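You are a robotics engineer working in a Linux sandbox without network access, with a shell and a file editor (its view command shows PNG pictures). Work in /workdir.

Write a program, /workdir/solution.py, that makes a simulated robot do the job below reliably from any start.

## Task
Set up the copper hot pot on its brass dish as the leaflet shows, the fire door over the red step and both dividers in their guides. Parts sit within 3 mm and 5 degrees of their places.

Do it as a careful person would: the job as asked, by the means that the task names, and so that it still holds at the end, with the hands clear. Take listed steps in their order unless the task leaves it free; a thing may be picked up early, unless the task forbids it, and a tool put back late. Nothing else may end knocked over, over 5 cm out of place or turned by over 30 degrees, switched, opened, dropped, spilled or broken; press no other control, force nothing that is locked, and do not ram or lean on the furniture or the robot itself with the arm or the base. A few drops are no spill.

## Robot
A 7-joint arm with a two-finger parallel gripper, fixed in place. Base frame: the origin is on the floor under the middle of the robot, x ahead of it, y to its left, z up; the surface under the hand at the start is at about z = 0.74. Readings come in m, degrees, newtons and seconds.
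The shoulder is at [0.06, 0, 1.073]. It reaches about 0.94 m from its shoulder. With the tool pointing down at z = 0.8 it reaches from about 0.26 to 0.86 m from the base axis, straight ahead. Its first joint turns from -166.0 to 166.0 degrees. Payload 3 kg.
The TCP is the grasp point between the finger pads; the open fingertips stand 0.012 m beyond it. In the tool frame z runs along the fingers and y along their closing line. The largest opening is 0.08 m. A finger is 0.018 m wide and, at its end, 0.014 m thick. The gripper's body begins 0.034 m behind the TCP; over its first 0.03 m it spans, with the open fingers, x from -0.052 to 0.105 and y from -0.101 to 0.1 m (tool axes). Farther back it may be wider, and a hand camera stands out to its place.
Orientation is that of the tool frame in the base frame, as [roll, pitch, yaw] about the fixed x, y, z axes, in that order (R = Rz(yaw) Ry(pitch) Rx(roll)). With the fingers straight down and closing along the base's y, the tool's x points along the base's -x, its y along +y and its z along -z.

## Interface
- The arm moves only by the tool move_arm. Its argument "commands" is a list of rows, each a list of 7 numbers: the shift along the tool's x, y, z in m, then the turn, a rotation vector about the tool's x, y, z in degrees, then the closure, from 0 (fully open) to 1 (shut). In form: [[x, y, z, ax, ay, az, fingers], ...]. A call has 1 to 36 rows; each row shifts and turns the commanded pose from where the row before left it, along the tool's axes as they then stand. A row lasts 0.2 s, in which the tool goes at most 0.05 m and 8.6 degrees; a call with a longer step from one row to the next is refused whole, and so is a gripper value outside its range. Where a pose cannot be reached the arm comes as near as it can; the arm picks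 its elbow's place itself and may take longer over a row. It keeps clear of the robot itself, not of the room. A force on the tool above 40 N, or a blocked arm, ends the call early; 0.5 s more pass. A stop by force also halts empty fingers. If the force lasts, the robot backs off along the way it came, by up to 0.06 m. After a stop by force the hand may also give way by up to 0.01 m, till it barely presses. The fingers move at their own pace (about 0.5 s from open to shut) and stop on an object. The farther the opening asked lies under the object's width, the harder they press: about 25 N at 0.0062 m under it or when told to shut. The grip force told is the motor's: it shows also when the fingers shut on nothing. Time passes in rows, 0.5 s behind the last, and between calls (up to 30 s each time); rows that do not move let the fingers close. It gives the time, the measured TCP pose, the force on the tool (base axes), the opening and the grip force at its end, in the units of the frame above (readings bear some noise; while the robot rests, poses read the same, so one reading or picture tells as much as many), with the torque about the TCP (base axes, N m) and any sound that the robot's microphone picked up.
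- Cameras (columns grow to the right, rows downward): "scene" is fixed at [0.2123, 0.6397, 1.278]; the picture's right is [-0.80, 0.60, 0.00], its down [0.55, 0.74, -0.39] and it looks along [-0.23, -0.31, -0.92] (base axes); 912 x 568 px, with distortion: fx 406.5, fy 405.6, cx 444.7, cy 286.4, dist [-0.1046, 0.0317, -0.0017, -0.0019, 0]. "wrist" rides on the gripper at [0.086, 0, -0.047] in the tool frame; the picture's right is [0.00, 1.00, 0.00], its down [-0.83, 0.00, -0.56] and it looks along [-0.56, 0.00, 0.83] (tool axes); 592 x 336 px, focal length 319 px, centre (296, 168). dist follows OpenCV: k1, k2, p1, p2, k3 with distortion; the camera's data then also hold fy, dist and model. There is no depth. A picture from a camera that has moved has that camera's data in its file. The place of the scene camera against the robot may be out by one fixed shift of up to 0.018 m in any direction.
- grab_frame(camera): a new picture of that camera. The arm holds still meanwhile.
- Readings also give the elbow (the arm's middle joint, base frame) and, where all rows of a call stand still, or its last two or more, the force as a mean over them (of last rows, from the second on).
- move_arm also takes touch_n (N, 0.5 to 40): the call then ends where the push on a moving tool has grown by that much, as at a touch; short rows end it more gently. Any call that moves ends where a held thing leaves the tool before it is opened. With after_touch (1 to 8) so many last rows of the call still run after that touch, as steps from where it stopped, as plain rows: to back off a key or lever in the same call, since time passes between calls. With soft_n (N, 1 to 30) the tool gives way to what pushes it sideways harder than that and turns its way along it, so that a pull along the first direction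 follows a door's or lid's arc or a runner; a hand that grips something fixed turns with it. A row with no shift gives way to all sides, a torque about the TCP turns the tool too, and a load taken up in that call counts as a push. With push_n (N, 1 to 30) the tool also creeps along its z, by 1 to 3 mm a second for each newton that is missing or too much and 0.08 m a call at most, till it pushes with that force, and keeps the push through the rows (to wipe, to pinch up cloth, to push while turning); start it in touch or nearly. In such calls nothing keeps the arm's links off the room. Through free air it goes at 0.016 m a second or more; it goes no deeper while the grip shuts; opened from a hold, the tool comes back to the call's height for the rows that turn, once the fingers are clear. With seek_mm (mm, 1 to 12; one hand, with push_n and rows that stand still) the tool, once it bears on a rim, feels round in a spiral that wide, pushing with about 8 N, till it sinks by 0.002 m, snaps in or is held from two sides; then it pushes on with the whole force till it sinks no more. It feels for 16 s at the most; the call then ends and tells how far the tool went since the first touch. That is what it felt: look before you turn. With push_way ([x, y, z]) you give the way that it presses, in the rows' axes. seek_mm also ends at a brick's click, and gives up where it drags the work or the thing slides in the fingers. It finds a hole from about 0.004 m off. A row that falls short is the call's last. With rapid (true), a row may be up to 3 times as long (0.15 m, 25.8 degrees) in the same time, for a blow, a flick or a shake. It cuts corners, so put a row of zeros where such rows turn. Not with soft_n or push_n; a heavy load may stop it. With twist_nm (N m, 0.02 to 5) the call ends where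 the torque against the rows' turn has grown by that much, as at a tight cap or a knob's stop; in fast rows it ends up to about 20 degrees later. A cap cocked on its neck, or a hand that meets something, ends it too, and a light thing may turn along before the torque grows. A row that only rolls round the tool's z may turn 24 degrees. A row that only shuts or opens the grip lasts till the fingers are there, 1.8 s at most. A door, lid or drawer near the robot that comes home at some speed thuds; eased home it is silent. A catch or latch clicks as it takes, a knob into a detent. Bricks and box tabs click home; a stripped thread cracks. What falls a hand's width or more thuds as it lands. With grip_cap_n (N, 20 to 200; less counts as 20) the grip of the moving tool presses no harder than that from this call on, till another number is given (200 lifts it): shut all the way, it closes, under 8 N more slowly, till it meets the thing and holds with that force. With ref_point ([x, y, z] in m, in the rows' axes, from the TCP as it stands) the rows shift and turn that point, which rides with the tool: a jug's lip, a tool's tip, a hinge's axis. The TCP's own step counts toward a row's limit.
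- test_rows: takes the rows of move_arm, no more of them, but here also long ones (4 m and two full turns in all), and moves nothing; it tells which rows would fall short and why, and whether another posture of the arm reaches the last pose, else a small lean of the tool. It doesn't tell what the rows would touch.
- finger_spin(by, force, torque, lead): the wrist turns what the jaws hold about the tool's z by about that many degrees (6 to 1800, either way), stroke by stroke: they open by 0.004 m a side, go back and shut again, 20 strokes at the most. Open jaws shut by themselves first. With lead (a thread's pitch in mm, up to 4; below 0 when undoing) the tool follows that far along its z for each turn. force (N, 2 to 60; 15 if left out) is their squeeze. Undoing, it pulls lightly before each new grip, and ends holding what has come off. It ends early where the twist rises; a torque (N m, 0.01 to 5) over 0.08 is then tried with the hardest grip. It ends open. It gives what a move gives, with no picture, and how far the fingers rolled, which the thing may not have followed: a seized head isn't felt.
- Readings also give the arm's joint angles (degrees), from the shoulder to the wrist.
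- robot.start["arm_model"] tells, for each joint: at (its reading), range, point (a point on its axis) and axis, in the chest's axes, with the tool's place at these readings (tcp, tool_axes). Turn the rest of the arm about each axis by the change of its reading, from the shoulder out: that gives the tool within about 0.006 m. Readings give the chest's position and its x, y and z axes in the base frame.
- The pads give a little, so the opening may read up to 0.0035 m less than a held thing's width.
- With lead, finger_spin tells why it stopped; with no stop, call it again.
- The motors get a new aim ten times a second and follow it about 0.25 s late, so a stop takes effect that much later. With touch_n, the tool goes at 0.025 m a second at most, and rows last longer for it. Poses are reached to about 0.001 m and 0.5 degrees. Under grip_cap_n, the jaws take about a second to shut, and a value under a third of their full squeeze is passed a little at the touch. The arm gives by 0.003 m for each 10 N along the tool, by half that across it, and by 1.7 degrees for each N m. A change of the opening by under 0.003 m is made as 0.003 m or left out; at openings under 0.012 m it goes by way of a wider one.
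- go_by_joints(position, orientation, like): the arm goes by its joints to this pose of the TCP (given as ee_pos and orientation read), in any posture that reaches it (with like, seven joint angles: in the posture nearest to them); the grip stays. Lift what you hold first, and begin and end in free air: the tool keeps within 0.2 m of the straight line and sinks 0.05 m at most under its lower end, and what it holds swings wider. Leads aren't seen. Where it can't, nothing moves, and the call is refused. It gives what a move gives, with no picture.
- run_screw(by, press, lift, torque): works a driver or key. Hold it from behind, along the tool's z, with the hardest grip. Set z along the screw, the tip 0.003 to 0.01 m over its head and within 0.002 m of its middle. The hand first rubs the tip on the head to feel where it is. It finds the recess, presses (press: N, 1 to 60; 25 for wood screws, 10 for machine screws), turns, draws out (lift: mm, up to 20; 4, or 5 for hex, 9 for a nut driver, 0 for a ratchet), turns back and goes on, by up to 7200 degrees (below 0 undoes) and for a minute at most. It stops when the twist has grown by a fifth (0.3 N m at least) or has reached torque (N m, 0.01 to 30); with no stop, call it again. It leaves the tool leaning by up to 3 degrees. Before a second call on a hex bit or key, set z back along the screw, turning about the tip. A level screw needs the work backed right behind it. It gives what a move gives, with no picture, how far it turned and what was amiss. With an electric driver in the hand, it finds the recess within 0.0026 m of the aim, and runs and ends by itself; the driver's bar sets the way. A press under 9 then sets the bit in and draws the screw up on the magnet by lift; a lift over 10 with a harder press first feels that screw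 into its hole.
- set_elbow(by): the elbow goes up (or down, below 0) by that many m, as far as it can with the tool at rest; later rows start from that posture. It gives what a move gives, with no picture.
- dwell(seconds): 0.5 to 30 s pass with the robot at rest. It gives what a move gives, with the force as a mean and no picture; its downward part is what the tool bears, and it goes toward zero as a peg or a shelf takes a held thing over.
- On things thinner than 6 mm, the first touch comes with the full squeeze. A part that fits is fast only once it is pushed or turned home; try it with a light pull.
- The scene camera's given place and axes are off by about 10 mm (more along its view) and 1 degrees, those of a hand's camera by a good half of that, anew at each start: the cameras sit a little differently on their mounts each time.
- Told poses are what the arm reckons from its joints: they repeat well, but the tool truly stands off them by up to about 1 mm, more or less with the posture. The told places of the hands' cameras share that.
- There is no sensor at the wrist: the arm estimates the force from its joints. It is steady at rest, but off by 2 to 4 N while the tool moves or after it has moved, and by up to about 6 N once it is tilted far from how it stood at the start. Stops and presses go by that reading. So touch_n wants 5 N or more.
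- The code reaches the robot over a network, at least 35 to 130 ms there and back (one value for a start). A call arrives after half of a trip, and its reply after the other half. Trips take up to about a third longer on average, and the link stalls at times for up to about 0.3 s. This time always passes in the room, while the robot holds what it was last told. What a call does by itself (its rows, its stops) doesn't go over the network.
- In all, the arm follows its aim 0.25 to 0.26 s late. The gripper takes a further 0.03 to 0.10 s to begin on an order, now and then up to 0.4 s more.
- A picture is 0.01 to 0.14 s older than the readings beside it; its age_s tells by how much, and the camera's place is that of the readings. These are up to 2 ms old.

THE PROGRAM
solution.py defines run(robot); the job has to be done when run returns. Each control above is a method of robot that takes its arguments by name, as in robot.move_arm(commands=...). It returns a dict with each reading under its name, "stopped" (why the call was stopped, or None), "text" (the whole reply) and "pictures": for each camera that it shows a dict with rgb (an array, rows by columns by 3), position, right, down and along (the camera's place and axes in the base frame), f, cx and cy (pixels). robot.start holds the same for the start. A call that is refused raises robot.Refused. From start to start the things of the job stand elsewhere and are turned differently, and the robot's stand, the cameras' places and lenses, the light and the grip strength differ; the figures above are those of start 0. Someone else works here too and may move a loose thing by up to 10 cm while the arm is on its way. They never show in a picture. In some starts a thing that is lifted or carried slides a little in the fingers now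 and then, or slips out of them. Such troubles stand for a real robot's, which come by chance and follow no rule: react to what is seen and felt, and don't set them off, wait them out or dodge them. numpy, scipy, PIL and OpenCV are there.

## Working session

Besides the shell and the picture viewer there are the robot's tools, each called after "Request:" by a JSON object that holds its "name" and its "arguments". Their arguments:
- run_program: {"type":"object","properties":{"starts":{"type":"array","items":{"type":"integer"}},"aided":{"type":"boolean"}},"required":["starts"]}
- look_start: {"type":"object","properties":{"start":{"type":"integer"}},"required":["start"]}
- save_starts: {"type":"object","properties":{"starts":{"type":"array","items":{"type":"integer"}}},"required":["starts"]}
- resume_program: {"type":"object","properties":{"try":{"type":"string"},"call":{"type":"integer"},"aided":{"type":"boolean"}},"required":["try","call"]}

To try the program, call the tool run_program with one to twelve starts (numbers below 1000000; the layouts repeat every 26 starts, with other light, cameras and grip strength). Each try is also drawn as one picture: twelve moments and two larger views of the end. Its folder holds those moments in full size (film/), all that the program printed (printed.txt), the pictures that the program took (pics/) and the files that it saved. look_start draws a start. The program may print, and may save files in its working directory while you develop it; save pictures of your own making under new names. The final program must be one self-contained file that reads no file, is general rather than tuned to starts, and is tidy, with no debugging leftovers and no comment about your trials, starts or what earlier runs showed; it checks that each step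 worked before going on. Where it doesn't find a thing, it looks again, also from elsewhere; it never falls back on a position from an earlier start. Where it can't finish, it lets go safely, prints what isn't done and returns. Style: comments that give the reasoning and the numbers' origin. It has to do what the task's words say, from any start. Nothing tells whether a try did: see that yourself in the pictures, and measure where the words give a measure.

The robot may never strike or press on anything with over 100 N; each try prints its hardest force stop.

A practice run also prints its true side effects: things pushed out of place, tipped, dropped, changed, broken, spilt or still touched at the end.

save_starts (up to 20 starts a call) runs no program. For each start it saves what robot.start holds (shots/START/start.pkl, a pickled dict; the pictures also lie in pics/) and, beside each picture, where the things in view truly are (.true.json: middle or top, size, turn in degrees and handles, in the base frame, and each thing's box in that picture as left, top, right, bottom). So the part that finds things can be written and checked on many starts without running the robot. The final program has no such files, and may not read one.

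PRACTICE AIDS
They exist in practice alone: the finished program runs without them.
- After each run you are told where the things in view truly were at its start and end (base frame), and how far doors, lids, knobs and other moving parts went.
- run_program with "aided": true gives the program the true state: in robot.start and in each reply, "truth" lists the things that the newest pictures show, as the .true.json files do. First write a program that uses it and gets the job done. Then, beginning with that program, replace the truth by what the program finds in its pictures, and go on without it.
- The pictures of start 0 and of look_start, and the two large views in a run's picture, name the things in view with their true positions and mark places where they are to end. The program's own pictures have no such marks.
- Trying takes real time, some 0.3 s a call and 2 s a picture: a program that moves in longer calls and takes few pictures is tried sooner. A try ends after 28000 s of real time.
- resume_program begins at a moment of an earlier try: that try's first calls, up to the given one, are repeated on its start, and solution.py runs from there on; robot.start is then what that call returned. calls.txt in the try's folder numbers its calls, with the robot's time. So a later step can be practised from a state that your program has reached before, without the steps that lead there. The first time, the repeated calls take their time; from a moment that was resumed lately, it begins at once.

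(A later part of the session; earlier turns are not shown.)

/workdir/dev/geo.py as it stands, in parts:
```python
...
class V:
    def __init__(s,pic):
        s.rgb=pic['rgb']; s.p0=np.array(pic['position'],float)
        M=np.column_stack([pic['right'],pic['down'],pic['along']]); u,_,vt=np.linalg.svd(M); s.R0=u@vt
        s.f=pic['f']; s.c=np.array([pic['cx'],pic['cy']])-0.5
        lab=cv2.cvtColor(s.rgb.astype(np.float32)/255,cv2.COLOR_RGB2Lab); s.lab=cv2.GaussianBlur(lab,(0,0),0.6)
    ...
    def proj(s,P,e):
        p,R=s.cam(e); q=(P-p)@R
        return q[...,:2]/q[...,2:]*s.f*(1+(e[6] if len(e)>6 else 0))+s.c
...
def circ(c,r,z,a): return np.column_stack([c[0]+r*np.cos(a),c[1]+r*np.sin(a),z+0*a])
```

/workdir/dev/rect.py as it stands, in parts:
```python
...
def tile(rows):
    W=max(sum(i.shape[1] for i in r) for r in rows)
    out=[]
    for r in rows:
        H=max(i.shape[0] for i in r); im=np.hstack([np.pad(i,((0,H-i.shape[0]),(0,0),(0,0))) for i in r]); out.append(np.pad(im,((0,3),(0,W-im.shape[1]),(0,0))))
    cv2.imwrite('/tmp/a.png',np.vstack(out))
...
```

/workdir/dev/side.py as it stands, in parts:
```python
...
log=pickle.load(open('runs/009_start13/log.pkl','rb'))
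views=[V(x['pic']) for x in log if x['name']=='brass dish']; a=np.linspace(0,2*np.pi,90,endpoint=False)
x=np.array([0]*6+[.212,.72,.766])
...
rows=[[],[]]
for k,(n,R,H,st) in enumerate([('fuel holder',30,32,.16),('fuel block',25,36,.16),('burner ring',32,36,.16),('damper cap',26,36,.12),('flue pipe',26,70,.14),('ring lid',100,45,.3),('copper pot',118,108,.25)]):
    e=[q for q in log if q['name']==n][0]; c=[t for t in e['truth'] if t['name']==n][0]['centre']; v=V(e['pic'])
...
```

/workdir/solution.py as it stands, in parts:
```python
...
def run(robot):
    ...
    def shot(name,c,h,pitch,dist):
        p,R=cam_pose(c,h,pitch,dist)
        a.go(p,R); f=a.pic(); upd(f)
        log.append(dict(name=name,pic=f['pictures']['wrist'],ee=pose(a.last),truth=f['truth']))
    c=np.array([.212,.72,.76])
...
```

View /tmp/a.png

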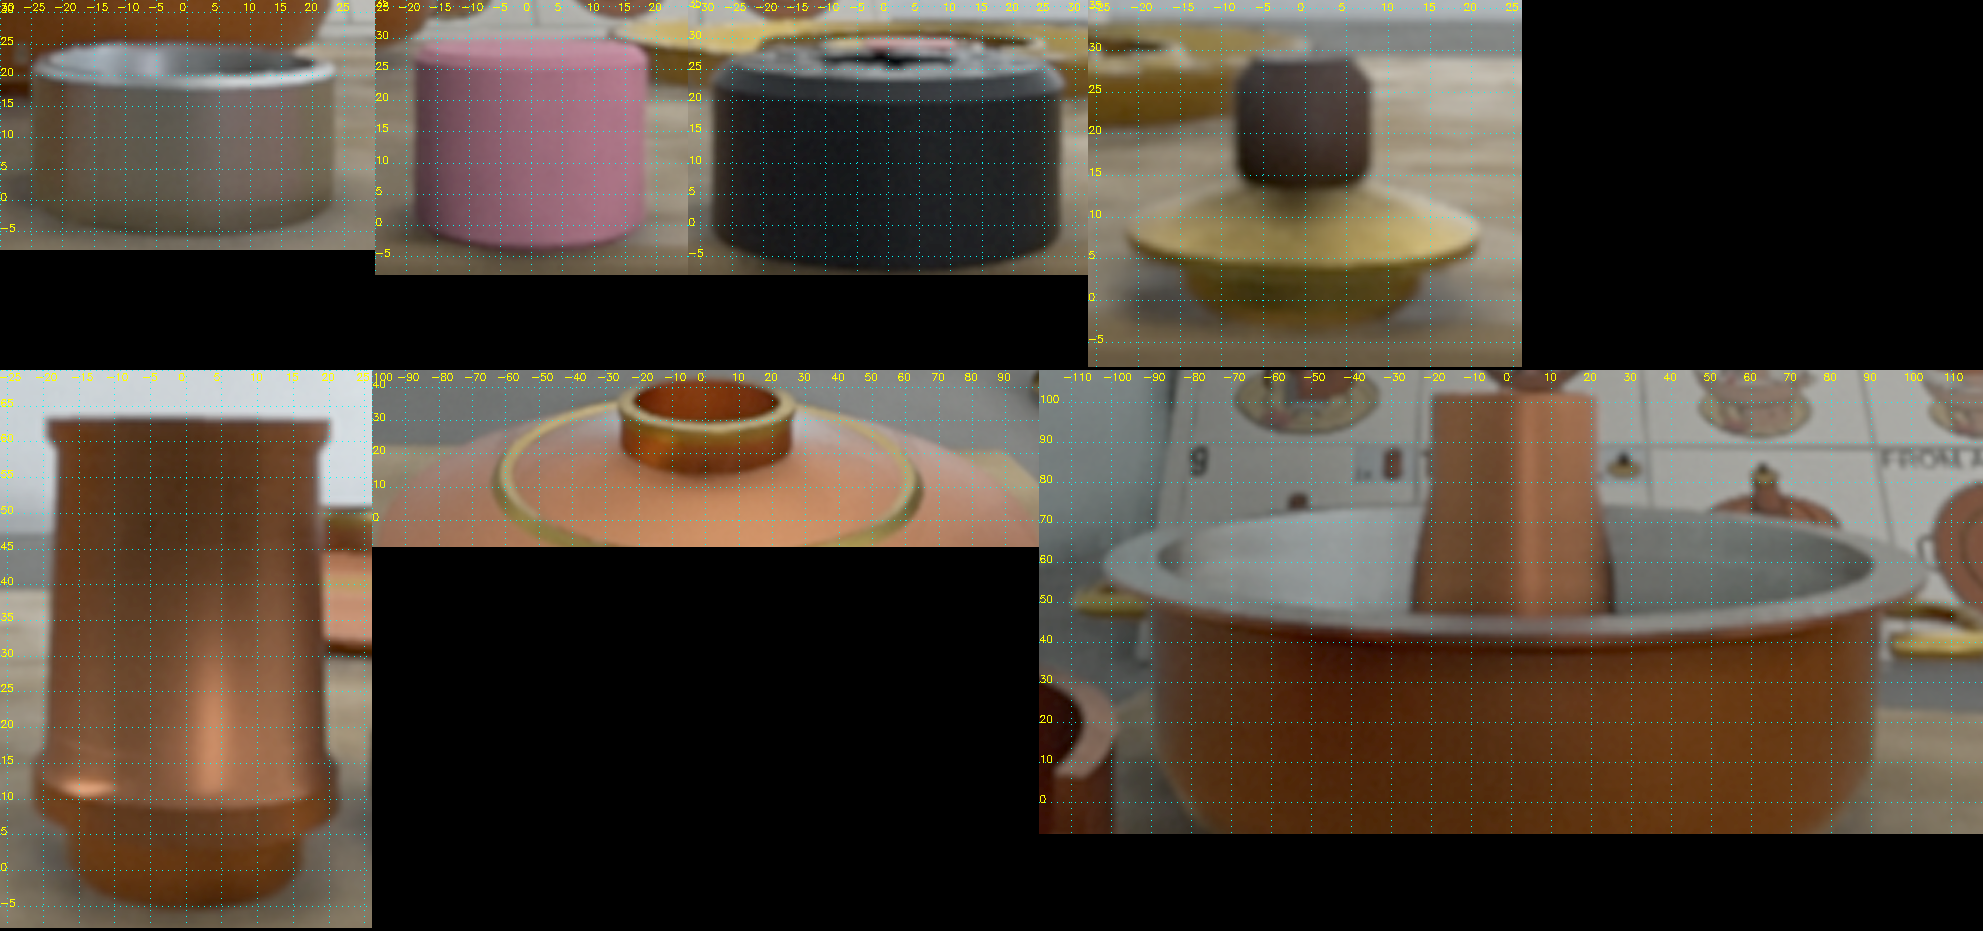

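```bash
cd /workdir && cat > dev/col.py <<'E'
import sys; sys.path.insert(0,'dev')
from geo import *
import json
np.set_printoptions(precision=2,suppress=True,linewidth=200)
a=np.linspace(0,6.28,24)
S={'fuel block':(.008,.028),'brass dish':(.036,.004),'ring lid':(.075,.012),'burner ring':(.019,.026),'copper pot':(.091,.064),'fuel holder':(.008,.012),'damper cap':(.014,.011),'flue pipe':(.008,.04)}
for s in range(26):
    d=pickle.load(open(f'shots/{s}/start.pkl','rb')); v=V(d['pictures']['wrist']); T=json.load(open(f'shots/{s}/pics/000_wrist.true.json'))['things']
    L=np.log(cv2.blur(v.rgb.astype(np.float32),(3,3))+4); F=np.dstack([L[...,0]-L[...,1],L[...,1]-L[...,2],L[...,1]])
    def at(P):
        uv=np.round(v.proj(P,np.zeros(6))).astype(int); ok=(uv[:,0]>0)&(uv[:,0]<591)&(uv[:,1]>0)&(uv[:,1]<265)
        return np.median(F[uv[ok,1],uv[ok,0]],0) if ok.mean()>.3 else None
    dv=[t for t in T+json.load(open(f'shots/{s}/pics/000_scene.true.json'))['things'] if 'divider' in t['name']]
    dv=max(dv,key=lambda t:t['centre'][0]); R=Rot.from_euler('z',dv['yaw'],degrees=True)
    g=np.array([[x,y,0] for x in np.arange(-.66,.05,.02) for y in np.arange(-.04,.1,.02)]); w=at(R.apply(g)+[*dv['centre'][:2],.752])
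    if w is None: continue
    g=np.array([[x,-.075,0] for x in np.arange(-.66,.05,.02)]); tb=at(R.apply(g)+[*dv['centre'][:2],.74])
    o='%2d wood %s tab %s'%(s,w,None if tb is None else tb-w)
    for t in T:
        if t['name'] in S and not t['tilt']:
            r,z=S[t['name']]; c=at(circ(t['centre'],r,z+.752,a))
            if c is not None: o+=' %s%s'%(t['name'].split()[-1],c-w)
    print(o.replace('  ',' ').replace('0.','.'))
E
python3 dev/col.py
```

```text
 0 wood [.14 .35 4.6 ] tab [-.15 -.29 -.08] holder[-.22 -.33 .29] ring[-.2 -.38 -.96] cap[ .06 .39 -.01] dish[.06 .54 .12]
 1 wood [.19 .39 4.78] tab [-.16 -.32 -.07] lid[ .33 .12 -.2 ] pipe[ .44 .27 -.64] cap[ .03 -.03 -.12]
 2 wood [.15 .29 4.6 ] tab [-.17 -.32 -.05] holder[-.23 -.37 .09] ring[-.21 -.4 -1.17] pot[-.19 -.31 .4 ] pipe[ .5  .31 -.67] cap[.02 .29 .08] dish[.03 .49 .28]
 3 wood [.23 .46 4.44] tab [-.18 -.34 -.15] ring[-.22 -.44 -1.34] lid[ .33 .12 -.12] pipe[ .52 .64 -.8 ] cap[ .03 .38 -.19] dish[ .05 .55 -. ]
 4 wood [.16 .38 4.61] tab [-.17 -.33 -.06] ring[-.18 -.35 -.92] pipe[ .58 .07 -1.22] cap[ .02 .33 -.09] dish[ .09 .62 -.28]
 6 wood [.22 .47 4.63] tab [-.18 -.34 .01] holder[-.23 -.41 -.27]
 7 wood [.18 .37 4.75] tab [-.16 -.31 -.01] lid[ .32 .13 -.1 ] pipe[ .42 .27 -.65] cap[ .04 .3 -.23]
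 8 wood [.15 .34 4.77] tab [-.18 -.33 .03] pipe[ .53 .53 -.75]
 9 wood [.15 .41 4.92] tab [-.16 -.33 -.12] holder[-.12 -.37 -.05] block[ .23 -.52 .17] ring[-.01 -.09 -.98] lid[ .31 .12 -.24] pipe[ .37 .18 -.63]
10 wood [.11 .31 4.46] tab [-.15 -.27 -.06] ring[-.2 -.36 -.94] pot[-.17 -.27 .44] pipe[ .46 .2 -.77] cap[.05 .5 .19] dish[.06 .56 .45]
11 wood [.13 .33 4.9 ] tab [-.16 -.31 -.07] ring[-.1 -.17 -.71] lid[ .32 .1 -.27]
12 wood [.1 .32 4.47] tab [-.14 -.26 -.08] holder[-.21 -.32 .2 ] block[ .34 -.48 .33] ring[-.19 -.35 -.71] pot[-.15 -.26 .44] pipe[ .5  .43 -.81] dish[.07 .54 .53]
13 wood [.15 .29 4.63] tab [-.15 -.26 -.15] holder[-.19 -.31 .48] block[ .31 -.46 .25] ring[-.18 -.35 -.63] pot[-.17 -.27 .53]
14 wood [.22 .37 4.73] tab [-.15 -.29 -.02] holder[-.21 -.34 .44] ring[-.21 -.38 -.94] pot[-.18 -.29 .53] dish[.04 .5 .31]
15 wood [.09 .23 4.56] tab [-.15 -.25 -.16] holder[-.17 -.29 .51] block[ .32 -.44 .32] ring[-.17 -.31 -.47] pot[-.14 -.24 .46] pipe[ 1.53 .31 -2.11]
16 wood [.18 .35 4.92] tab [-.15 -.3 -.18] ring[-.2 -.38 -1.13] pot[-.18 -.3  .38] lid[ .3  .15 -.04] pipe[ .45 .21 -.72] cap[ .02 .21 -.1 ] dish[.02 .5 .23]
17 wood [.18 .33 4.75] tab [-.17 -.31 .02] holder[-.22 -.37 .02] block[ .24 -.47 .33] pot[-.16 -.28 .17]
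18 wood [.19 .42 4.85] tab [-.18 -.34 .01] lid[ .28 .07 -.43] pipe[ .39 .24 -.56] cap[ .02 .03 -.36]
19 wood [.16 .35 4.81] tab [-.16 -.29 -.05] holder[-.22 -.34 .14] block[ .22 -.48 .36] ring[-.2 -.36 -.57] pot[-.18 -.3  .42]
21 wood [.18 .4 4.94] tab None lid[ .35 .12 -.31]
22 wood [.11 .28 4.75] tab [-.17 -.31 -.11] holder[-.21 -.36 .17] ring[-.23 -.41 -1.17] pot[-.19 -.31 .33] pipe[ .56 .61 -.92] cap[ .02 .32 -.2 ] dish[ .05 .52 -.3 ]
23 wood [.16 .32 4.34] tab [-.15 -.23 .03] holder[-.19 -.29 .54] block[ .3 -.44 .47] pot[-.14 -.23 .69]
24 wood [.21 .42 4.83] tab [-.16 -.32 -.08] ring[-.2 -.39 -1.15] pipe[ .57 .03 -.86] cap[ .02 .26 -.21] dish[ .08 .59 -.18]
25 wood [.19 .35 4.77] tab [-.17 -.33 -.04] lid[ .32 .1 -.24] pipe[ .45 .26 -.64] dish[ .04 .5 -.11]
```

```bash
mkdir -p /workdir/src && cd /workdir && cat > src/a_geometry.py <<'E'
import itertools

import cv2
import numpy as np
from scipy.spatial.transform import Rotation

MM = 0.001
UP = np.array([0.0, 0.0, 1.0])


# ---------------------------------------------------------------- geometry

def turn(axis, degrees):
    """The rotation matrix for a turn about a unit axis."""
    return Rotation.from_rotvec(np.asarray(axis, float) * np.radians(degrees)).as_matrix()


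def unit(v):
    return v / (np.linalg.norm(v, axis=-1, keepdims=True) + 1e-12)


def level(degrees):
    """The level unit vector that points toward this heading."""
    return np.array([np.cos(np.radians(degrees)), np.sin(np.radians(degrees)), 0.0])


def heading_of(v):
    return float(np.degrees(np.arctan2(v[1], v[0])))


def wrap(degrees, period=360.0):
    return (degrees + period / 2) % period - period / 2


def angle_between(a, b):
    return float(np.degrees(np.arccos(np.clip(np.dot(unit(a), unit(b)), -1, 1))))


def swing(a, b):
    """The shortest rotation that takes direction a to direction b."""
    axis = np.cross(a, b)
    if np.linalg.norm(axis) < 1e-9:
        axis = np.cross(a, [0.6, 0.8, 0.0])
    return turn(unit(axis), angle_between(a, b))


def lattice(*ranges):
    """All points with their x, y, z taken from the three lists."""
    return np.array(list(itertools.product(*ranges)), float)


class Pose:
    """A frame: its origin p and its axes, the columns of R."""

    def __init__(self, p=(0, 0, 0), R=np.eye(3)):
        self.p, self.R = np.array(p, float), np.array(R, float)

    def __call__(self, points):
        return np.asarray(points) @ self.R.T + self.p

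    def __mul__(self, other):
        return Pose(self(other.p), self.R @ other.R)

    def local(self, points):
        return (points - self.p) @ self.R

    def inverse(self):
        return Pose(-self.p @ self.R, self.R.T)

    def shifted(self, by):
        return Pose(self.p + by, self.R)

    def turned(self, R, pivot):
        return Pose(pivot + R @ (self.p - pivot), R @ self.R)

    @property
    def axis(self):
        return self.R[:, 2]

    @property
    def tilt(self):
        return angle_between(self.axis, UP)

    @property
    def yaw(self):
        return heading_of(swing(self.axis, UP) @ self.R[:, 0])


def upright(p, yaw):
    return Pose(p, turn(UP, yaw))


E
cat > src/b_shapes.py <<'E'
# ---------------------------------------------------------------- the parts
# Each part has its origin in the middle of its foot and z up. The figures are
# mm, measured on the parts. An edge is an array of rows [point, direction].

SPACING = 3.0   # mm between the sample points of an edge


def line(*corners):
    """The edge that runs straight from corner to corner."""
    rows = []
    for a, b in zip(np.array(corners[:-1], float), np.array(corners[1:], float)):
        n = max(1, round(np.linalg.norm(b - a) / SPACING))
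        rows += [[(a + (b - a) * (i + 0.5) / n) * MM, unit(b - a)] for i in range(n)]
    return np.array(rows)


def polar(r, degrees, z):
    return r * level(degrees) + z * UP


def arc(r, z, start=0.0, end=360.0):
    """An edge round the axis. Big circles need no more than 90 points."""
    n = max(2, round(min(np.radians(r) / SPACING, 0.25) * (end - start)))
    angles = start + (np.arange(n) + 0.5) * (end - start) / n
    return np.array([[polar(r, a, z) * MM, level(a + 90)] for a in angles])


def both_sides(edge):
    """An edge together with its twin half a turn round the axis."""
    return np.concatenate([edge, edge * [-1, -1, 1]])


def rings(*circles):
    return np.concatenate([arc(r, z) for r, z in circles])


class Shape:
    """What a part looks like and the room that it takes.

    edges: where the picture changes sharply. skin: for each colour, places that show it.
    keys, key_skin: those of them that tell how the part is turned.
    period: the turn after which it looks the same, 0 for a round part.
    """

    def __init__(self, name, hull, edges, skin, keys=None, key_skin=None, period=0):
        self.name, self.hull, self.period = name, hull, period
        self.edges, self.skin = edges, skin
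        self.keys, self.key_skin = keys, key_skin or {}
        self.radius = np.hypot(hull[:, 0], hull[:, 1]).max()
        self.height = hull[:, 2].max()
        self.middle = UP * self.height / 2

    def distance(self, points):
        """How far points (own frame) are from the part; below 0 inside it."""
        raise NotImplementedError

    def limbs(self, eye):
        """The edges where a curved wall turns out of the sight of this eye."""
        return np.empty((0, 2, 3))

    def in_sight(self, edge, eye):
        """The rows of an edge that the part itself does not hide from the eye."""
        along = np.arange(1.5 * MM, np.hypot(2 * self.radius, self.height), 1.5 * MM)
        rays = edge[:, None, 0] + unit(eye - edge[:, 0])[:, None] * along[:, None]
        return edge[self.distance(rays).min(axis=1) > -0.6 * MM]


class Turned(Shape):
    """A part that is its section, a counter-clockwise polygon of (r, z), spun round z."""

    CELL, BORDER = 0.25, 40.0   # mm: grain and margin of the table of distances

    def __init__(self, name, section, **looks):
        self.section = np.array(section, float)
        hull = [arc(r, z)[::3, 0] for r, z in section if r > 0]
        super().__init__(name, np.concatenate(hull), **looks)
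        cells = (self.section + [0, self.BORDER]) / self.CELL
        size = (cells.max(axis=0) + self.BORDER / self.CELL).astype(int)
        solid = np.zeros(size[::-1], np.uint8)
        cv2.fillPoly(solid, [np.round(cells).astype(np.int32)], 1)
        outside, inside = (cv2.distanceTransform(m, cv2.DIST_L2, 5) for m in (1 - solid, solid))
        self.table = (outside - np.maximum(inside - 1, 0)) * self.CELL * MM

    def distance(self, points):
        cell = self.CELL * MM
        i = np.hypot(points[..., 0], points[..., 1]) / cell + 0.5
        j = (points[..., 2] + self.BORDER * MM) / cell + 0.5
        rows, columns = self.table.shape
        return self.table[np.clip(j.astype(int), 0, rows - 1),
                          np.minimum(i.astype(int), columns - 1)]

    def limbs(self, eye):
        out, height, toward = np.hypot(eye[0], eye[1]) / MM, eye[2] / MM, heading_of(eye)
        found = [super().limbs(eye)]
        for (r0, z0), (r1, z1) in zip(self.section, self.section[1:]):
            if z1 - z0 > 3.5:   # an outer wall that is long enough to be seen
                cosine = (r0 + (r1 - r0) / (z1 - z0) * (height - z0)) / max(out, 1e-6)
                if abs(cosine) < 1:
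                    for a in toward + np.degrees(np.arccos(cosine)) * np.array([-1, 1]):
                        found.append(line(polar(r0, a, z0), polar(r1, a, z1)))
        return np.concatenate(found)


class Plate(Shape):
    """A plate that stands on an edge, with its faces toward x."""

    def __init__(self, name, thickness, length, height):
        x, y = thickness / 2, length / 2
        self.half = np.array([x, y, height / 2]) * MM
        faces = [line((s, -y, 0), (s, -y, height), (s, y, height), (s, y, 0), (s, -y, 0))
                 for s in (-x, x)]
        super().__init__(name, faces[0][::2, 0], np.concatenate(faces),
                         {'steel': line((0, -y, height), (0, y, height))}, period=180)
        self.hull = np.concatenate(faces)[::2, 0]

    def distance(self, points):
        beyond = np.abs(points - self.middle) - self.half
        return np.linalg.norm(np.maximum(beyond, 0), axis=-1) + np.minimum(beyond.max(axis=-1), 0)


DISH = Turned(
    'brass dish',
    [(0, 0), (73, 0), (85, 12), (85, 14), (82, 14), (72, 4), (50, 4), (50, 10), (49, 12),
     (47, 12), (47, 4), (28, 4), (28, 8), (26, 8), (25, 4), (0, 4)],
    edges=rings((85, 14), (82, 14), (72, 4), (47, 12), (26, 8)),
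    skin={'brass': rings((78, 10), (37, 4), (12, 4))},
    keys=np.concatenate([
        line((-13, -50, 17), (13, -50, 17)), line((-13, -66, 17), (13, -66, 17)),
        line((-17, -50, 13), (-17, -66, 13)), line((17, -50, 13), (17, -66, 13))]),
    key_skin={'red': np.concatenate([line((-15, y, 16), (15, y, 16)) for y in (-53, -58, -63)])},
    period=360)

HOLDER = Turned(
    'fuel holder',
    [(0, 0), (24, 0), (24, 21), (23, 22), (21, 22), (20.5, 20), (20.5, 3), (0, 3)],
    edges=rings((24, 0), (23.7, 21), (21, 22), (20.5, 3)),
    skin={'steel': rings((22, 22), (14, 3), (14, 0))})

BLOCK = Turned(
    'fuel block',
    [(0, 0), (17, 0), (18.5, 1.5), (18.5, 26.5), (17, 28), (0, 28)],
    edges=rings((18.2, 1), (18.2, 27)),
    skin={'pink': rings((13, 0), (18.5, 7), (18.5, 21), (13, 28))})

BURNER = Turned(
    'burner ring',
    [(25, 0), (28, 0), (28, 23), (25, 26), (11.5, 26), (11.5, 22), (22, 22), (22, 8), (25, 8)],
    edges=rings((28, 0), (28, 23), (25, 26), (11.5, 26), (25, 0)),
    skin={'black': rings((28, 6), (28, 18), (21, 26), (18, 22))})

# The fire door, 46 degrees wide and 41 high, faces -y. The pot's keys go into two
# notches on the x axis, 16 degrees wide and 8 deep.
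DOOR = [(-113, 0), (-113, 30), (-110, 36), (-102, 40.5), (-90, 41), (-78, 40.5), (-70, 36),
        (-67, 30), (-67, 0)]
STAND = Turned(
    'fire stand',
    [(51.7, 0), (55.3, 0), (55.3, 62), (51.7, 62)],
    edges=rings((51.7, 62), (55.3, 62), (55.3, 0), (51.7, 0)),
    skin={'copper': rings((55.3, 55), (51.7, 50), (55.3, 14), (51.7, 14))},
    keys=np.concatenate(
        [line(*[polar(r, a, z) for a, z in DOOR]) for r in (51.7, 55.3)]
        + [both_sides(line(*[polar(r, a, z) for a, z in ((-8, 62), (-8, 54), (8, 54), (8, 62))]))
           for r in (51.7, 55.3)]
        + [both_sides(line(polar(51.7, a, 62), polar(55.3, a, 62))) for a in (-8, 8)]),
    key_skin={'not copper': np.concatenate(
        [arc(r, z, -108, -72) for r in (51.7, 55.3) for z in (8, 20, 32)])},
    period=360)

# The handles lie on the x axis, the guides for the dividers on the y axis.
POT = Turned(
    'copper pot',
    [(47, 0), (50, 0), (50, 8), (72, 8), (83, 20), (88, 61), (97, 61), (97, 64), (86, 64),
     (81, 22), (71, 12), (28, 12), (25, 50), (21, 80), (20.5, 102), (18.3, 102), (18.3, 80),
     (25, 8), (47, 8)],
    edges=rings((97, 64), (86, 64), (20.5, 102), (18.3, 102)),
    skin={'steel': rings((91, 64), (50, 12)), 'copper': rings((21, 90), (24, 60))},
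    keys=both_sides(np.concatenate(
        [line((x, -11, 52), (x, 11, 52)) for x in (110, 115)]
        + [line((x, y0, 50), (x, y1, 50)) for x in (-4, 4) for y0, y1 in ((27, 35), (73, 83))])),
    key_skin={'brass': both_sides(line((98, -18, 52), (107, -18, 52), (112.5, -12, 52),
                                       (112.5, 12, 52), (107, 18, 52), (98, 18, 52)))},
    period=180)

DIVIDER = Plate('broth divider', 3, 50, 44)

LID = Turned(
    'ring lid',
    [(81, 0), (84, 0), (84, 6), (92, 6), (92, 7.5), (26, 27), (26, 36), (22, 36), (22, 24),
     (81, 6)],
    edges=rings((92, 7.5), (62.5, 16.5), (57, 18), (26, 36), (22, 36)),
    skin={'copper': rings((78, 11.7), (42, 22.3))})

FLUE = Turned(
    'flue pipe',
    [(13, 0), (15, 0), (16.5, 2), (16.5, 10), (21.3, 10), (21.3, 14), (19.7, 17), (18.3, 59),
     (20, 60), (20, 63), (16, 63), (16, 20), (13, 10)],
    edges=rings((20, 63), (16, 63), (21.3, 10), (15.5, 0.5), (13, 0)),
    skin={'copper': rings((18.6, 52), (19, 38), (19.5, 24))})

CAP = Turned(
    'damper cap',
    [(0, 0), (13, 0), (14.5, 2), (14.5, 7), (21, 7), (21, 8.5), (6, 14), (8, 16), (8, 26),
     (5.5, 29), (0, 29)],
    edges=rings((21, 8), (13.5, 0.5), (7.5, 15), (7.7, 26.5), (5.5, 29)),
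    skin={'brass': rings((17, 10), (12, 11.9), (18, 7), (9, 0)), 'dark': rings((8, 21), (3, 29))})


E
cat > src/c_vision.py <<'E'
# ---------------------------------------------------------------- pictures

# The hand camera in the tool frame, from the robot's data sheet.
CAMERA = Pose([0.086, 0, -0.047], np.column_stack(
    [[0, 1, 0], unit(np.array([-0.827, 0, -0.563])), unit(np.array([-0.563, 0, 0.827]))]))
DIRECTIONS = 8   # into so many the directions of edges are sorted
CHANCE = 0.3     # what an edge scores, out of 1, where the picture tells nothing


def step(x, low, high):
    """Runs from 0 at low to 1 at high."""
    return np.clip((x - low) / (high - low), 0, 1)


class Optics:
    """What all pictures of the hand camera share: its slip on the mount, and the light."""

    def __init__(self):
        self.slip = Pose()
        self.wood = None   # the board's redness and yellowness in this light


class View:
    """One picture of the hand camera."""

    def __init__(self, picture, opening, optics):
        axes = np.column_stack([picture[k] for k in ('right', 'down', 'along')])
        self.told = Pose(picture['position'], Rotation.from_matrix(axes).as_matrix())
        self.tool = self.told * CAMERA.inverse()
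        self.optics, self.opening = optics, opening
        self.f, self.centre = picture['f'], np.array([picture['cx'], picture['cy']]) - 0.5
        self.rgb = np.asarray(picture['rgb'], np.float32)
        self.lab = cv2.GaussianBlur(cv2.cvtColor(self.rgb / 255, cv2.COLOR_RGB2Lab), (0, 0), 0.6)
        self.open = self.beside_fingers()
        self.maps = {}

    @property
    def camera(self):
        return self.told * self.optics.slip

    def project(self, points):
        q = self.camera.local(points)
        return q[..., :2] / np.maximum(q[..., 2:], 0.01) * self.f + self.centre

    def beside_fingers(self):
        """The pixels that the fingers leave free, less a margin."""
        free = np.ones(self.rgb.shape[:2], np.uint8)
        gap = self.opening / 2
        finger = np.concatenate([lattice([-0.01, 0.01], [gap - 0.001, gap + 0.016], [0.0135]),
                                 lattice([-0.012, 0.012], [gap - 0.001, gap + 0.027], [-0.02])])
        for side in (-1, 1):
            outline = self.project(self.tool(finger * [1, side, 1])).astype(np.int32)
            cv2.fillConvexPoly(free, cv2.convexHull(outline), 0)
        return cv2.erode(free, np.ones((7, 7)), borderValue=0) > 0

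    def cells(self, pixels):
        """Row and column of pixels; those outside the picture land on its closed border."""
        rows, columns = self.open.shape
        return (np.clip(pixels[..., 1] + 0.5, 0, rows - 1).astype(int),
                np.clip(pixels[..., 0] + 0.5, 0, columns - 1).astype(int))

    def tints(self):
        """Redness, yellowness and brightness as logarithms, so that light only shifts them."""
        r, g, b = np.log(cv2.blur(self.rgb, (3, 3)) + 4).transpose(2, 0, 1)
        return r - g, g - b, g

    def wood_tint(self):
        """The commonest tint among those that bamboo has under ordinary light."""
        red, yellow, _ = self.tints()
        counts, reds, yellows = np.histogram2d(red.ravel(), yellow.ravel(), (26, 40),
                                               ((0.05, 0.31), (0.19, 0.59)))
        counts = cv2.GaussianBlur(counts, (0, 0), 2)
        i, j = np.unravel_index(counts.argmax(), counts.shape)
        return counts.max(), (reds[i] + 0.005, yellows[j] + 0.005)

    def colour(self, name):
        """How well each pixel shows a colour, from -1 to 1. Tints count from the board's."""
        if name not in self.maps:
            red, yellow, bright = self.tints()
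            red, yellow = red - self.optics.wood[0], yellow - self.optics.wood[1]
            wood = (np.abs(red) < 0.05) & (np.abs(yellow) < 0.1)
            bright = bright - np.median(bright[wood] if wood.mean() > 0.03 else bright)
            grey = step(red, 0.0, -0.08) * step(yellow, -0.08, -0.2)
            copper = step(red, 0.08, 0.2) * step(yellow, -0.2, -0.08)
            for key, fit in {
                    'pink': step(red, 0.05, 0.15) * step(red, 0.65, 0.5) * step(yellow, -0.2, -0.35),
                    'red': step(red, 0.3, 0.5) * step(yellow, -0.05, -0.2),
                    'brass': step(red, 0.3, 0.18) * step(yellow - red, 0.08, 0.2) * step(red, -0.2, -0.1),
                    'black': step(bright, -0.3, -0.55) * np.maximum(grey, step(bright, -1.0, -1.4)),
                    'dark': step(bright, -0.1, -0.45),
                    'steel': grey * step(bright, -0.7, -0.3),
                    'copper': copper, 'not copper': 1 - copper}.items():
                self.maps[key] = np.where(self.open, 2 * fit - 1, 0).astype(np.float32)
        return self.maps[name]

    def edge_map(self, slack):
        """For each direction, how surely an edge runs within slack pixels, less the chance."""
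        if slack not in self.maps:
            gx, gy = (cv2.Sobel(self.lab, cv2.CV_32F, *d, scale=0.125) for d in ((1, 0), (0, 1)))
            xx, xy, yy = (gx * gx).sum(2), (gx * gy).sum(2), (gy * gy).sum(2)
            layers = []
            for a in np.arange(DIRECTIONS) * np.pi / DIRECTIONS:
                c, s = np.float32(np.cos(a)), np.float32(np.sin(a))
                across = c * c * xx + 2 * c * s * xy + s * s * yy
                # The grain is under 1 Lab unit a pixel, faint true edges are about 3.
                sure = np.maximum(3 * across - 2 * (xx + yy), 0) / (xx + yy + 5)
                sure = cv2.dilate(sure, cv2.getStructuringElement(cv2.MORPH_ELLIPSE, (slack | 1,) * 2))
                layers.append(np.where(self.open, cv2.GaussianBlur(sure, (0, 0), 0.3 + slack / 3) - CHANCE, 0))
            self.maps[slack] = np.array(layers, np.float32)
        return self.maps[slack]

    def trace(self, shape, pose, keyed):
        """The part's edges in sight: their points, their pixels and their normals there."""
        eye = pose.local(self.camera.p)
        edge = [shape.edges, shape.limbs(eye)] + ([shape.keys] if keyed and shape.keys is not None else [])
        edge = shape.in_sight(np.concatenate(edge), eye)
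        pixels = self.project(pose(edge[:, 0]))
        along = unit(self.project(pose(edge[:, 0] + MM * edge[:, 1])) - pixels)
        return edge[:, 0], pixels, along[:, ::-1] * [1, -1]

    def patches(self, shape, pose, keyed):
        """For each colour, the points (base frame) of the part in sight that should show it."""
        eye = pose.local(self.camera.p)
        for name, edge in [*shape.skin.items(), *(shape.key_skin.items() if keyed else ())]:
            yield name, pose(shape.in_sight(edge, eye)[:, 0])

    def scores(self, shape, pose, shifts, slack, keyed=False):
        """How well the picture shows the part at the pose, for each of many shifts."""
        camera = self.camera
        shifts = (shifts @ camera.R).astype(np.float32)

        def cells(points):
            q = camera.local(points).astype(np.float32)[:, None] + shifts
            return self.cells(q[..., :2] * (self.f / np.maximum(q[..., 2:], 0.01)) + self.centre.astype(np.float32))

        points, _, normals = self.trace(shape, pose, keyed)
        layer = np.round(np.arctan2(normals[:, 1], normals[:, 0]) / np.pi * DIRECTIONS).astype(int)
        size = self.f / max(camera.local(pose(shape.middle))[2], 0.05)
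        every = 2 if len(shifts) > 1 else 1
        total = self.edge_map(int(np.clip(round(slack * size), 1, 9)))[
            (layer[::every, None] % DIRECTIONS, *cells(pose(points[::every])))].sum(axis=0)
        for name, patch in self.patches(shape, pose, keyed):
            total += 0.4 * self.colour(name)[cells(patch[::every])].sum(axis=0)
        return total * every

    def nearest_edges(self, pixels, normals, reach):
        """How far along its normal each pixel is from an edge, and how clear that edge is."""
        offsets = np.arange(-reach - 1, reach + 1.01, 0.5)
        where = (pixels[:, None] + normals[:, None] * offsets[:, None]).astype(np.float32)
        run = cv2.remap(self.lab, where[..., 0], where[..., 1], cv2.INTER_CUBIC,
                        borderMode=cv2.BORDER_REPLICATE)
        slope = np.linalg.norm(run[:, 2:] - run[:, :-2], axis=2)
        before, here, after = slope[:, :-2], slope[:, 1:-1], slope[:, 2:]
        clear = np.where((here >= before) & (here > after), here ** 2 / (here ** 2 + 6), 0)
        offsets = offsets[2:-2] + 0.25 * (before - after) / np.minimum(before - 2 * here + after, -1e-6)
        best = (clear * np.exp(-np.minimum((offsets / reach) ** 2, 9))).argmax(axis=1)
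        rows = np.arange(len(pixels))
        clear = clear[rows, best] * self.open[self.cells(pixels)]
        return np.where(clear > 0, offsets[rows, best], 0), clear


# ---------------------------------------------------------------- fitting parts to pictures

FREE = (0.02, 0.02, 0.02, 20, 20, 20)   # how far a pose may be off: x, y, z in m, turns in degrees
FLAT = (0.02, 0.02, 1e-5, 1e-3, 1e-3, 20)


def refine(shape, pose, views, doubt=FREE, axes=np.eye(3), keyed=True, reaches=(4, 3, 2, 1.5, 1.5),
           firsts=None):
    """Slide the part's edges onto those of the pictures, by Gauss-Newton steps.

    doubt holds the pose near its start, along the given axes. With firsts, the poses that
    fit each view by itself, the camera's slip on its mount is solved for as well.
    """
    unknowns = 12 if firsts else 6
    spread = np.array([*doubt, 0.01, 0.01, 0.01, 1, 1, 1])[:unknowns]
    spread = spread * np.tile([1, 1, 1, *np.radians([1, 1, 1])], 2)[:unknowns]
    moved = np.zeros(unknowns)
    for i, reach in enumerate(reaches):
        normal, right = np.diag(spread ** -2), -moved / spread ** 2
        pivot = pose(shape.middle)
        for k, view in enumerate(views):
            if not firsts or i > 0:
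                points, pixels, normals = view.trace(shape, pose, keyed)
            else:
                points, pixels, normals = view.trace(shape, firsts[k], keyed)
            if len(points) == 0:
                continue
            offsets, clear = view.nearest_edges(pixels, normals, reach)
            # Edges far off their fellows are another thing's: Cauchy weights. Neighbouring
            # points share their errors, so each counts as good to 1.5 pixels only.
            weights = clear / (1 + (offsets / (reach / 3)) ** 2) / 1.5 ** 2
            camera, world = view.camera, pose(points)
            offsets = offsets + ((pixels - view.project(world)) * normals).sum(axis=1)
            q = camera.local(world)
            depth = np.maximum(q[:, 2:], 0.01)
            pull = np.hstack([normals, -(normals * q[:, :2] / depth).sum(1, keepdims=True)]) * view.f / depth
            push = pull @ camera.R.T
            rows = np.hstack([push @ axes, np.cross(world - pivot, push) @ axes,
                              -pull, -np.cross(q, pull)])[:, :unknowns]
            normal += rows.T @ (rows * weights[:, None])
            right += rows.T @ (offsets * weights)
        change = np.linalg.solve(normal, right)
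        moved += change
        pose = pose.turned(Rotation.from_rotvec(axes @ change[3:6]).as_matrix(), pivot)
        pose = pose.shifted(axes @ change[:3])
        if firsts:
            views[0].optics.slip *= Pose(change[6:9], Rotation.from_rotvec(change[9:]).as_matrix())
    return pose


class Match:
    """A pose and how well the pictures bear it out.

    score ranks the poses of one part. edges and colour, from 0 to 1, are the shares of the
    part's edges and skin that are found, and seen is the share of its edges in the pictures.
    """

    def __init__(self, shape, pose, views, keyed=True):
        self.pose, hits, tints, total = pose, [np.empty(0)], [np.empty(0)], 1
        for view in views:
            _, pixels, normals = view.trace(shape, pose, keyed)
            if len(pixels):
                offsets, clear = view.nearest_edges(pixels, normals, 1.5)
                hits.append((clear * np.exp(-(offsets / 1.0) ** 2))[view.open[view.cells(pixels)]])
                total += len(pixels)
            for name, patch in view.patches(shape, pose, keyed):
                cells = view.cells(view.project(patch))
                tints.append(view.colour(name)[cells][view.open[cells]])
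        hits, tints = np.concatenate(hits), np.concatenate(tints)
        self.score = (hits - CHANCE).sum() + 0.4 * tints.sum()
        self.edges = hits.sum() / max(len(hits), 1)
        self.colour = 0.5 + tints.sum() / max(2 * len(tints), 1)
        self.seen = len(hits) / total


def best_yaw(shape, pose, views, span=None):
    """Turn the part about its own axis to where its keys show best."""
    span = span or shape.period / 2
    poses = [pose * upright((0, 0, 0), a) for a in np.arange(-span, span, 2.0)]
    return max(poses, key=lambda p: sum(v.scores(shape, p, np.zeros((1, 3)), 2 * MM, True)[0] for v in views))


def search(shape, views, starts, shifts, slack, doubt=FREE, keep=4):
    """Try each start at each shift, refine the best few and give the best Match."""
    tried = []
    for start in starts:
        scores = sum(view.scores(shape, start, shifts, slack) for view in views)
        tried.append((scores.max(), start.shifted(shifts[scores.argmax()])))
    tried.sort(key=lambda t: -t[0])
    matches = [Match(shape, refine(shape, pose, views, doubt, keyed=False), views, keyed=False)
               for _, pose in tried[:keep]]
    return max(matches, key=lambda m: m.score)


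def cloud(span, pitch, rise=0.0):
    """Shifts on a grid within a level circle, and up and down by rise."""
    across, up = (np.arange(-(s // pitch), s // pitch + 1) * pitch for s in (span, rise))
    shifts = lattice(across, across, up)
    return shifts[np.hypot(shifts[:, 0], shifts[:, 1]) <= span + 1e-9]


def leanings(shape, middle, tilts, yaw=0.0):
    """Poses with the same middle, tilted by these angles toward all sides."""
    poses = []
    for tilt in tilts:
        sides = 1 if tilt in (0, 180) else 8 if tilt < 20 else 16
        for a in np.arange(sides) * 360 / sides:
            R = turn(level(a), tilt) @ turn(UP, yaw)
            poses.append(Pose(middle - R @ shape.middle, R))
    return poses


E
cat > dev/vt.py <<'E'
import pickle,sys,time
for f in ('a_geometry','b_shapes','c_vision'): exec(open('/workdir/src/%s.py'%f).read())
np.set_printoptions(precision=1,suppress=True,linewidth=200)
SH={s.name:s for s in (DISH,HOLDER,BLOCK,BURNER,STAND,POT,DIVIDER,LID,FLUE,CAP)}
def draw(view,items,sc=2,crop=None,keyed=True):
    im=cv2.resize(view.rgb[...,::-1].astype(np.uint8),None,fx=sc,fy=sc,interpolation=cv2.INTER_CUBIC)
    for shape,pose in items:
        _,px,_=view.trace(shape,pose,keyed)
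        for u in px: cv2.circle(im,tuple(int(round(x)) for x in (u+.5)*sc-.5),1 if sc>1.5 else 0,(0,255,0) if view.open[view.cells(u)] else (0,0,255),-1)
    if crop:
        c=(view.project(items[0][1](items[0][0].middle))*sc).astype(int); im=cv2.getRectSubPix(im,(crop,crop),(float(np.clip(c[0],0,im.shape[1])),float(np.clip(c[1],0,im.shape[0]-crop/2))))
    return im
def sheet(ims,cols,f='/tmp/a.png'):
    ims=list(ims)
    while len(ims)%cols: ims.append(ims[0]*0)
    cv2.imwrite(f,np.vstack([np.hstack(ims[i:i+cols]) for i in range(0,len(ims),cols)]))
E
cat > dev/t1.py <<'E'
exec(open('/workdir/dev/vt.py').read())
log=pickle.load(open('runs/006_start25/log.pkl','rb')); op=Optics()
vs={}
for e in log: vs.setdefault(e['name'],[]).append((View(e['pic'],.08,op),e['truth']))
D=[v for v,_ in vs['brass dish']]; op.wood=max(v.wood_tint() for v in D)[1]; print(np.array(op.wood)*100)
t=time.time()
firsts=[search(DISH,[v],[upright([.35,.53,.752],0)],cloud(.03,.003,.006),.003,(.02,.02,.02,1,1,1)).pose for v in D]
firsts=[best_yaw(DISH,f,[v]) for f,v in zip(firsts,D)]
print([(f.p*1000,round(f.yaw)) for f in firsts])
p=refine(DISH,upright(firsts[0].p,firsts[0].yaw),D,(.03,.03,.03,1e-3,1e-3,20),reaches=(2,4,3,2,1.5,1.5,1.5),firsts=firsts)
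print(p.p*1000,p.yaw,op.slip.p*1000,Rotation.from_matrix(op.slip.R).as_rotvec(degrees=True)*10,vars(Match(DISH,p,D)),time.time()-t)
ims=[draw(D[0],[(DISH,p)],1.3,380)]
for n,L in vs.items():
    if n=='brass dish': continue
    S=SH[n]
    for ids in ([0,2],[0,4],[0]):
        V=[L[i][0] for i in ids]; tr=max([q for q in L[ids[0]][1] if q['name']==n],key=lambda q:q['centre'][0]); t=time.time()
        big=S.radius>.05
        c=np.array(tr['centre'])+[.007,-.005,0]
        m=search(S,V,leanings(S,c,[0,8] if big else [0] if S is DIVIDER else [0,15,30,90,125,180],tr['yaw'] if S is DIVIDER else 0),cloud(.014,.0028,.007),.003)
        q=m.pose
        if S.keys is not None: q=refine(S,best_yaw(S,q,V),V)
        M=Match(S,q,V)
        print('%-14s'%n,ids,'err',(q(S.middle)-tr['centre'])*1000,'tilt %.1f/%d yaw %.1f/%d'%(q.tilt,tr['tilt'],q.yaw,tr['yaw']),'sc %.0f e %.2f c %.2f t %.1f'%(M.score,M.edges,M.colour,time.time()-t))
        if ids==[0,4]: ims.append(draw(V[0],[(S,q)],1.3 if big else 2.3,380))
sheet(ims,5)
E
python3 dev/t1.py
```

```text
[17.5 32.5]
[(array([342.2, 539.6, 758.3]), -44), (array([341.4, 537.5, 759.4]), -44), (array([337.3, 537.8, 758.8]), -42), (array([334.5, 539.3, 755.4]), -44), (array([338.3, 532.8, 758.2]), -46)]
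[340.7 536.2 751.4] -44.33065258063981 [-1.1 -5.   3.7] [ 4.8  2.1 -3.5] {'pose': <__main__.Pose object at 0x7ff23dc89a30>, 'score': np.float64(1226.532850923833), 'edges': np.float64(0.7331688983743077), 'colour': np.float64(0.791479202652736), 'seen': 0.9995525727069351} 3.181410551071167
fuel holder    [0, 2] err [-1.2  0.4 -2.6] tilt 13.2/0 yaw -0.0/-45 sc 76 e 0.40 c 0.90 t 0.4
fuel holder    [0, 4] err [-1.1 -0.1 -2.3] tilt 0.9/0 yaw 0.0/-45 sc 80 e 0.39 c 0.99 t 0.3
fuel holder    [0] err [-1.1  3.5 -6.1] tilt 13.6/0 yaw -0.3/-45 sc 42 e 0.41 c 0.91 t 0.1
fuel block     [0, 2] err [ 0.5 -1.9 -2.4] tilt 2.6/0 yaw -0.0/-45 sc -2 e 0.31 c 0.47 t 0.3
fuel block     [0, 4] err [ 1.3  3.3 -5.8] tilt 27.3/0 yaw 0.4/-45 sc -8 e 0.18 c 0.55 t 0.3
fuel block     [0] err [ 0.1 -3.5 -0.5] tilt 178.7/0 yaw 4.1/-45 sc 63 e 0.84 c 0.93 t 0.1
burner ring    [0, 2] err [-0.4 -0.1 -1.2] tilt 0.2/0 yaw -0.0/-45 sc 133 e 0.54 c 0.75 t 0.5
burner ring    [0, 4] err [ 0.4  0.1 -1.3] tilt 0.5/0 yaw 0.0/-45 sc 101 e 0.47 c 0.72 t 0.5
burner ring    [0] err [ 0.9  0.8 -2.6] tilt 0.7/0 yaw -0.0/-45 sc 86 e 0.65 c 0.74 t 0.2
fire stand     [0, 2] err [-0.  -0.2 -0.8] tilt 0.2/0 yaw -137.5/-138 sc 421 e 0.70 c 0.86 t 1.5
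fire stand     [0, 4] err [-0.2  0.3 -1.3] tilt 0.2/0 yaw -136.9/-138 sc 357 e 0.60 c 0.90 t 1.5
fire stand     [0] err [ 0.1 -0.4 -0.7] tilt 0.1/0 yaw -136.8/-138 sc 223 e 0.73 c 0.86 t 0.7
copper pot     [0, 2] err [-0.2  0.5 -1. ] tilt 0.1/0 yaw -49.9/130 sc 497 e 0.79 c 0.84 t 1.5
copper pot     [0, 4] err [-0.   0.7 -1.3] tilt 0.1/0 yaw -49.9/130 sc 497 e 0.79 c 0.83 t 1.4
copper pot     [0] err [-0.1  0.6 -1.1] tilt 0.2/0 yaw -49.9/130 sc 255 e 0.80 c 0.86 t 0.6
flue pipe      [0, 2] err [-0.6 -0.  -0.1] tilt 0.2/0 yaw 0.0/-114 sc 166 e 0.82 c 0.79 t 0.5
flue pipe      [0, 4] err [-0.5  0.4 -0.4] tilt 0.1/0 yaw 0.0/-114 sc 137 e 0.71 c 0.81 t 0.4
flue pipe      [0] err [-0.7 -0.1  0.1] tilt 0.2/0 yaw -0.0/-114 sc 77 e 0.78 c 0.78 t 0.2
damper cap     [0, 2] err [-1.  -0.  -0.6] tilt 29.8/31 yaw -0.1/55 sc 107 e 0.66 c 0.89 t 0.3
damper cap     [0, 4] err [-1.   0.4 -1.2] tilt 30.5/31 yaw -0.6/55 sc 92 e 0.56 c 0.90 t 0.3
damper cap     [0] err [-1.   0.6 -1. ] tilt 28.7/31 yaw 1.8/55 sc 58 e 0.66 c 0.93 t 0.1
broth divider  [0, 2] err [-0.1 -0.7 -0.6] tilt 0.6/0 yaw -44.7/-45 sc 87 e 0.68 c 0.97 t 0.1
broth divider  [0, 4] err [ 0.4 -0.1  0. ] tilt 0.8/0 yaw -44.8/-45 sc 66 e 0.57 c 0.97 t 0.1
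broth divider  [0] err [ 1.7  0.2 -3.5] tilt 1.5/0 yaw -44.5/-45 sc 48 e 0.72 c 1.00 t 0.0
ring lid       [0, 2] err [-0.2  0.3 -0.9] tilt 0.2/0 yaw 0.0/-30 sc 555 e 0.86 c 0.98 t 0.3
ring lid       [0, 4] err [-0.2  0.3 -1. ] tilt 0.1/0 yaw -0.0/-30 sc 537 e 0.86 c 0.91 t 0.3
ring lid       [0] err [-0.1  0.3 -1.2] tilt 0.2/0 yaw -0.0/-30 sc 273 e 0.85 c 0.95 t 0.1
```

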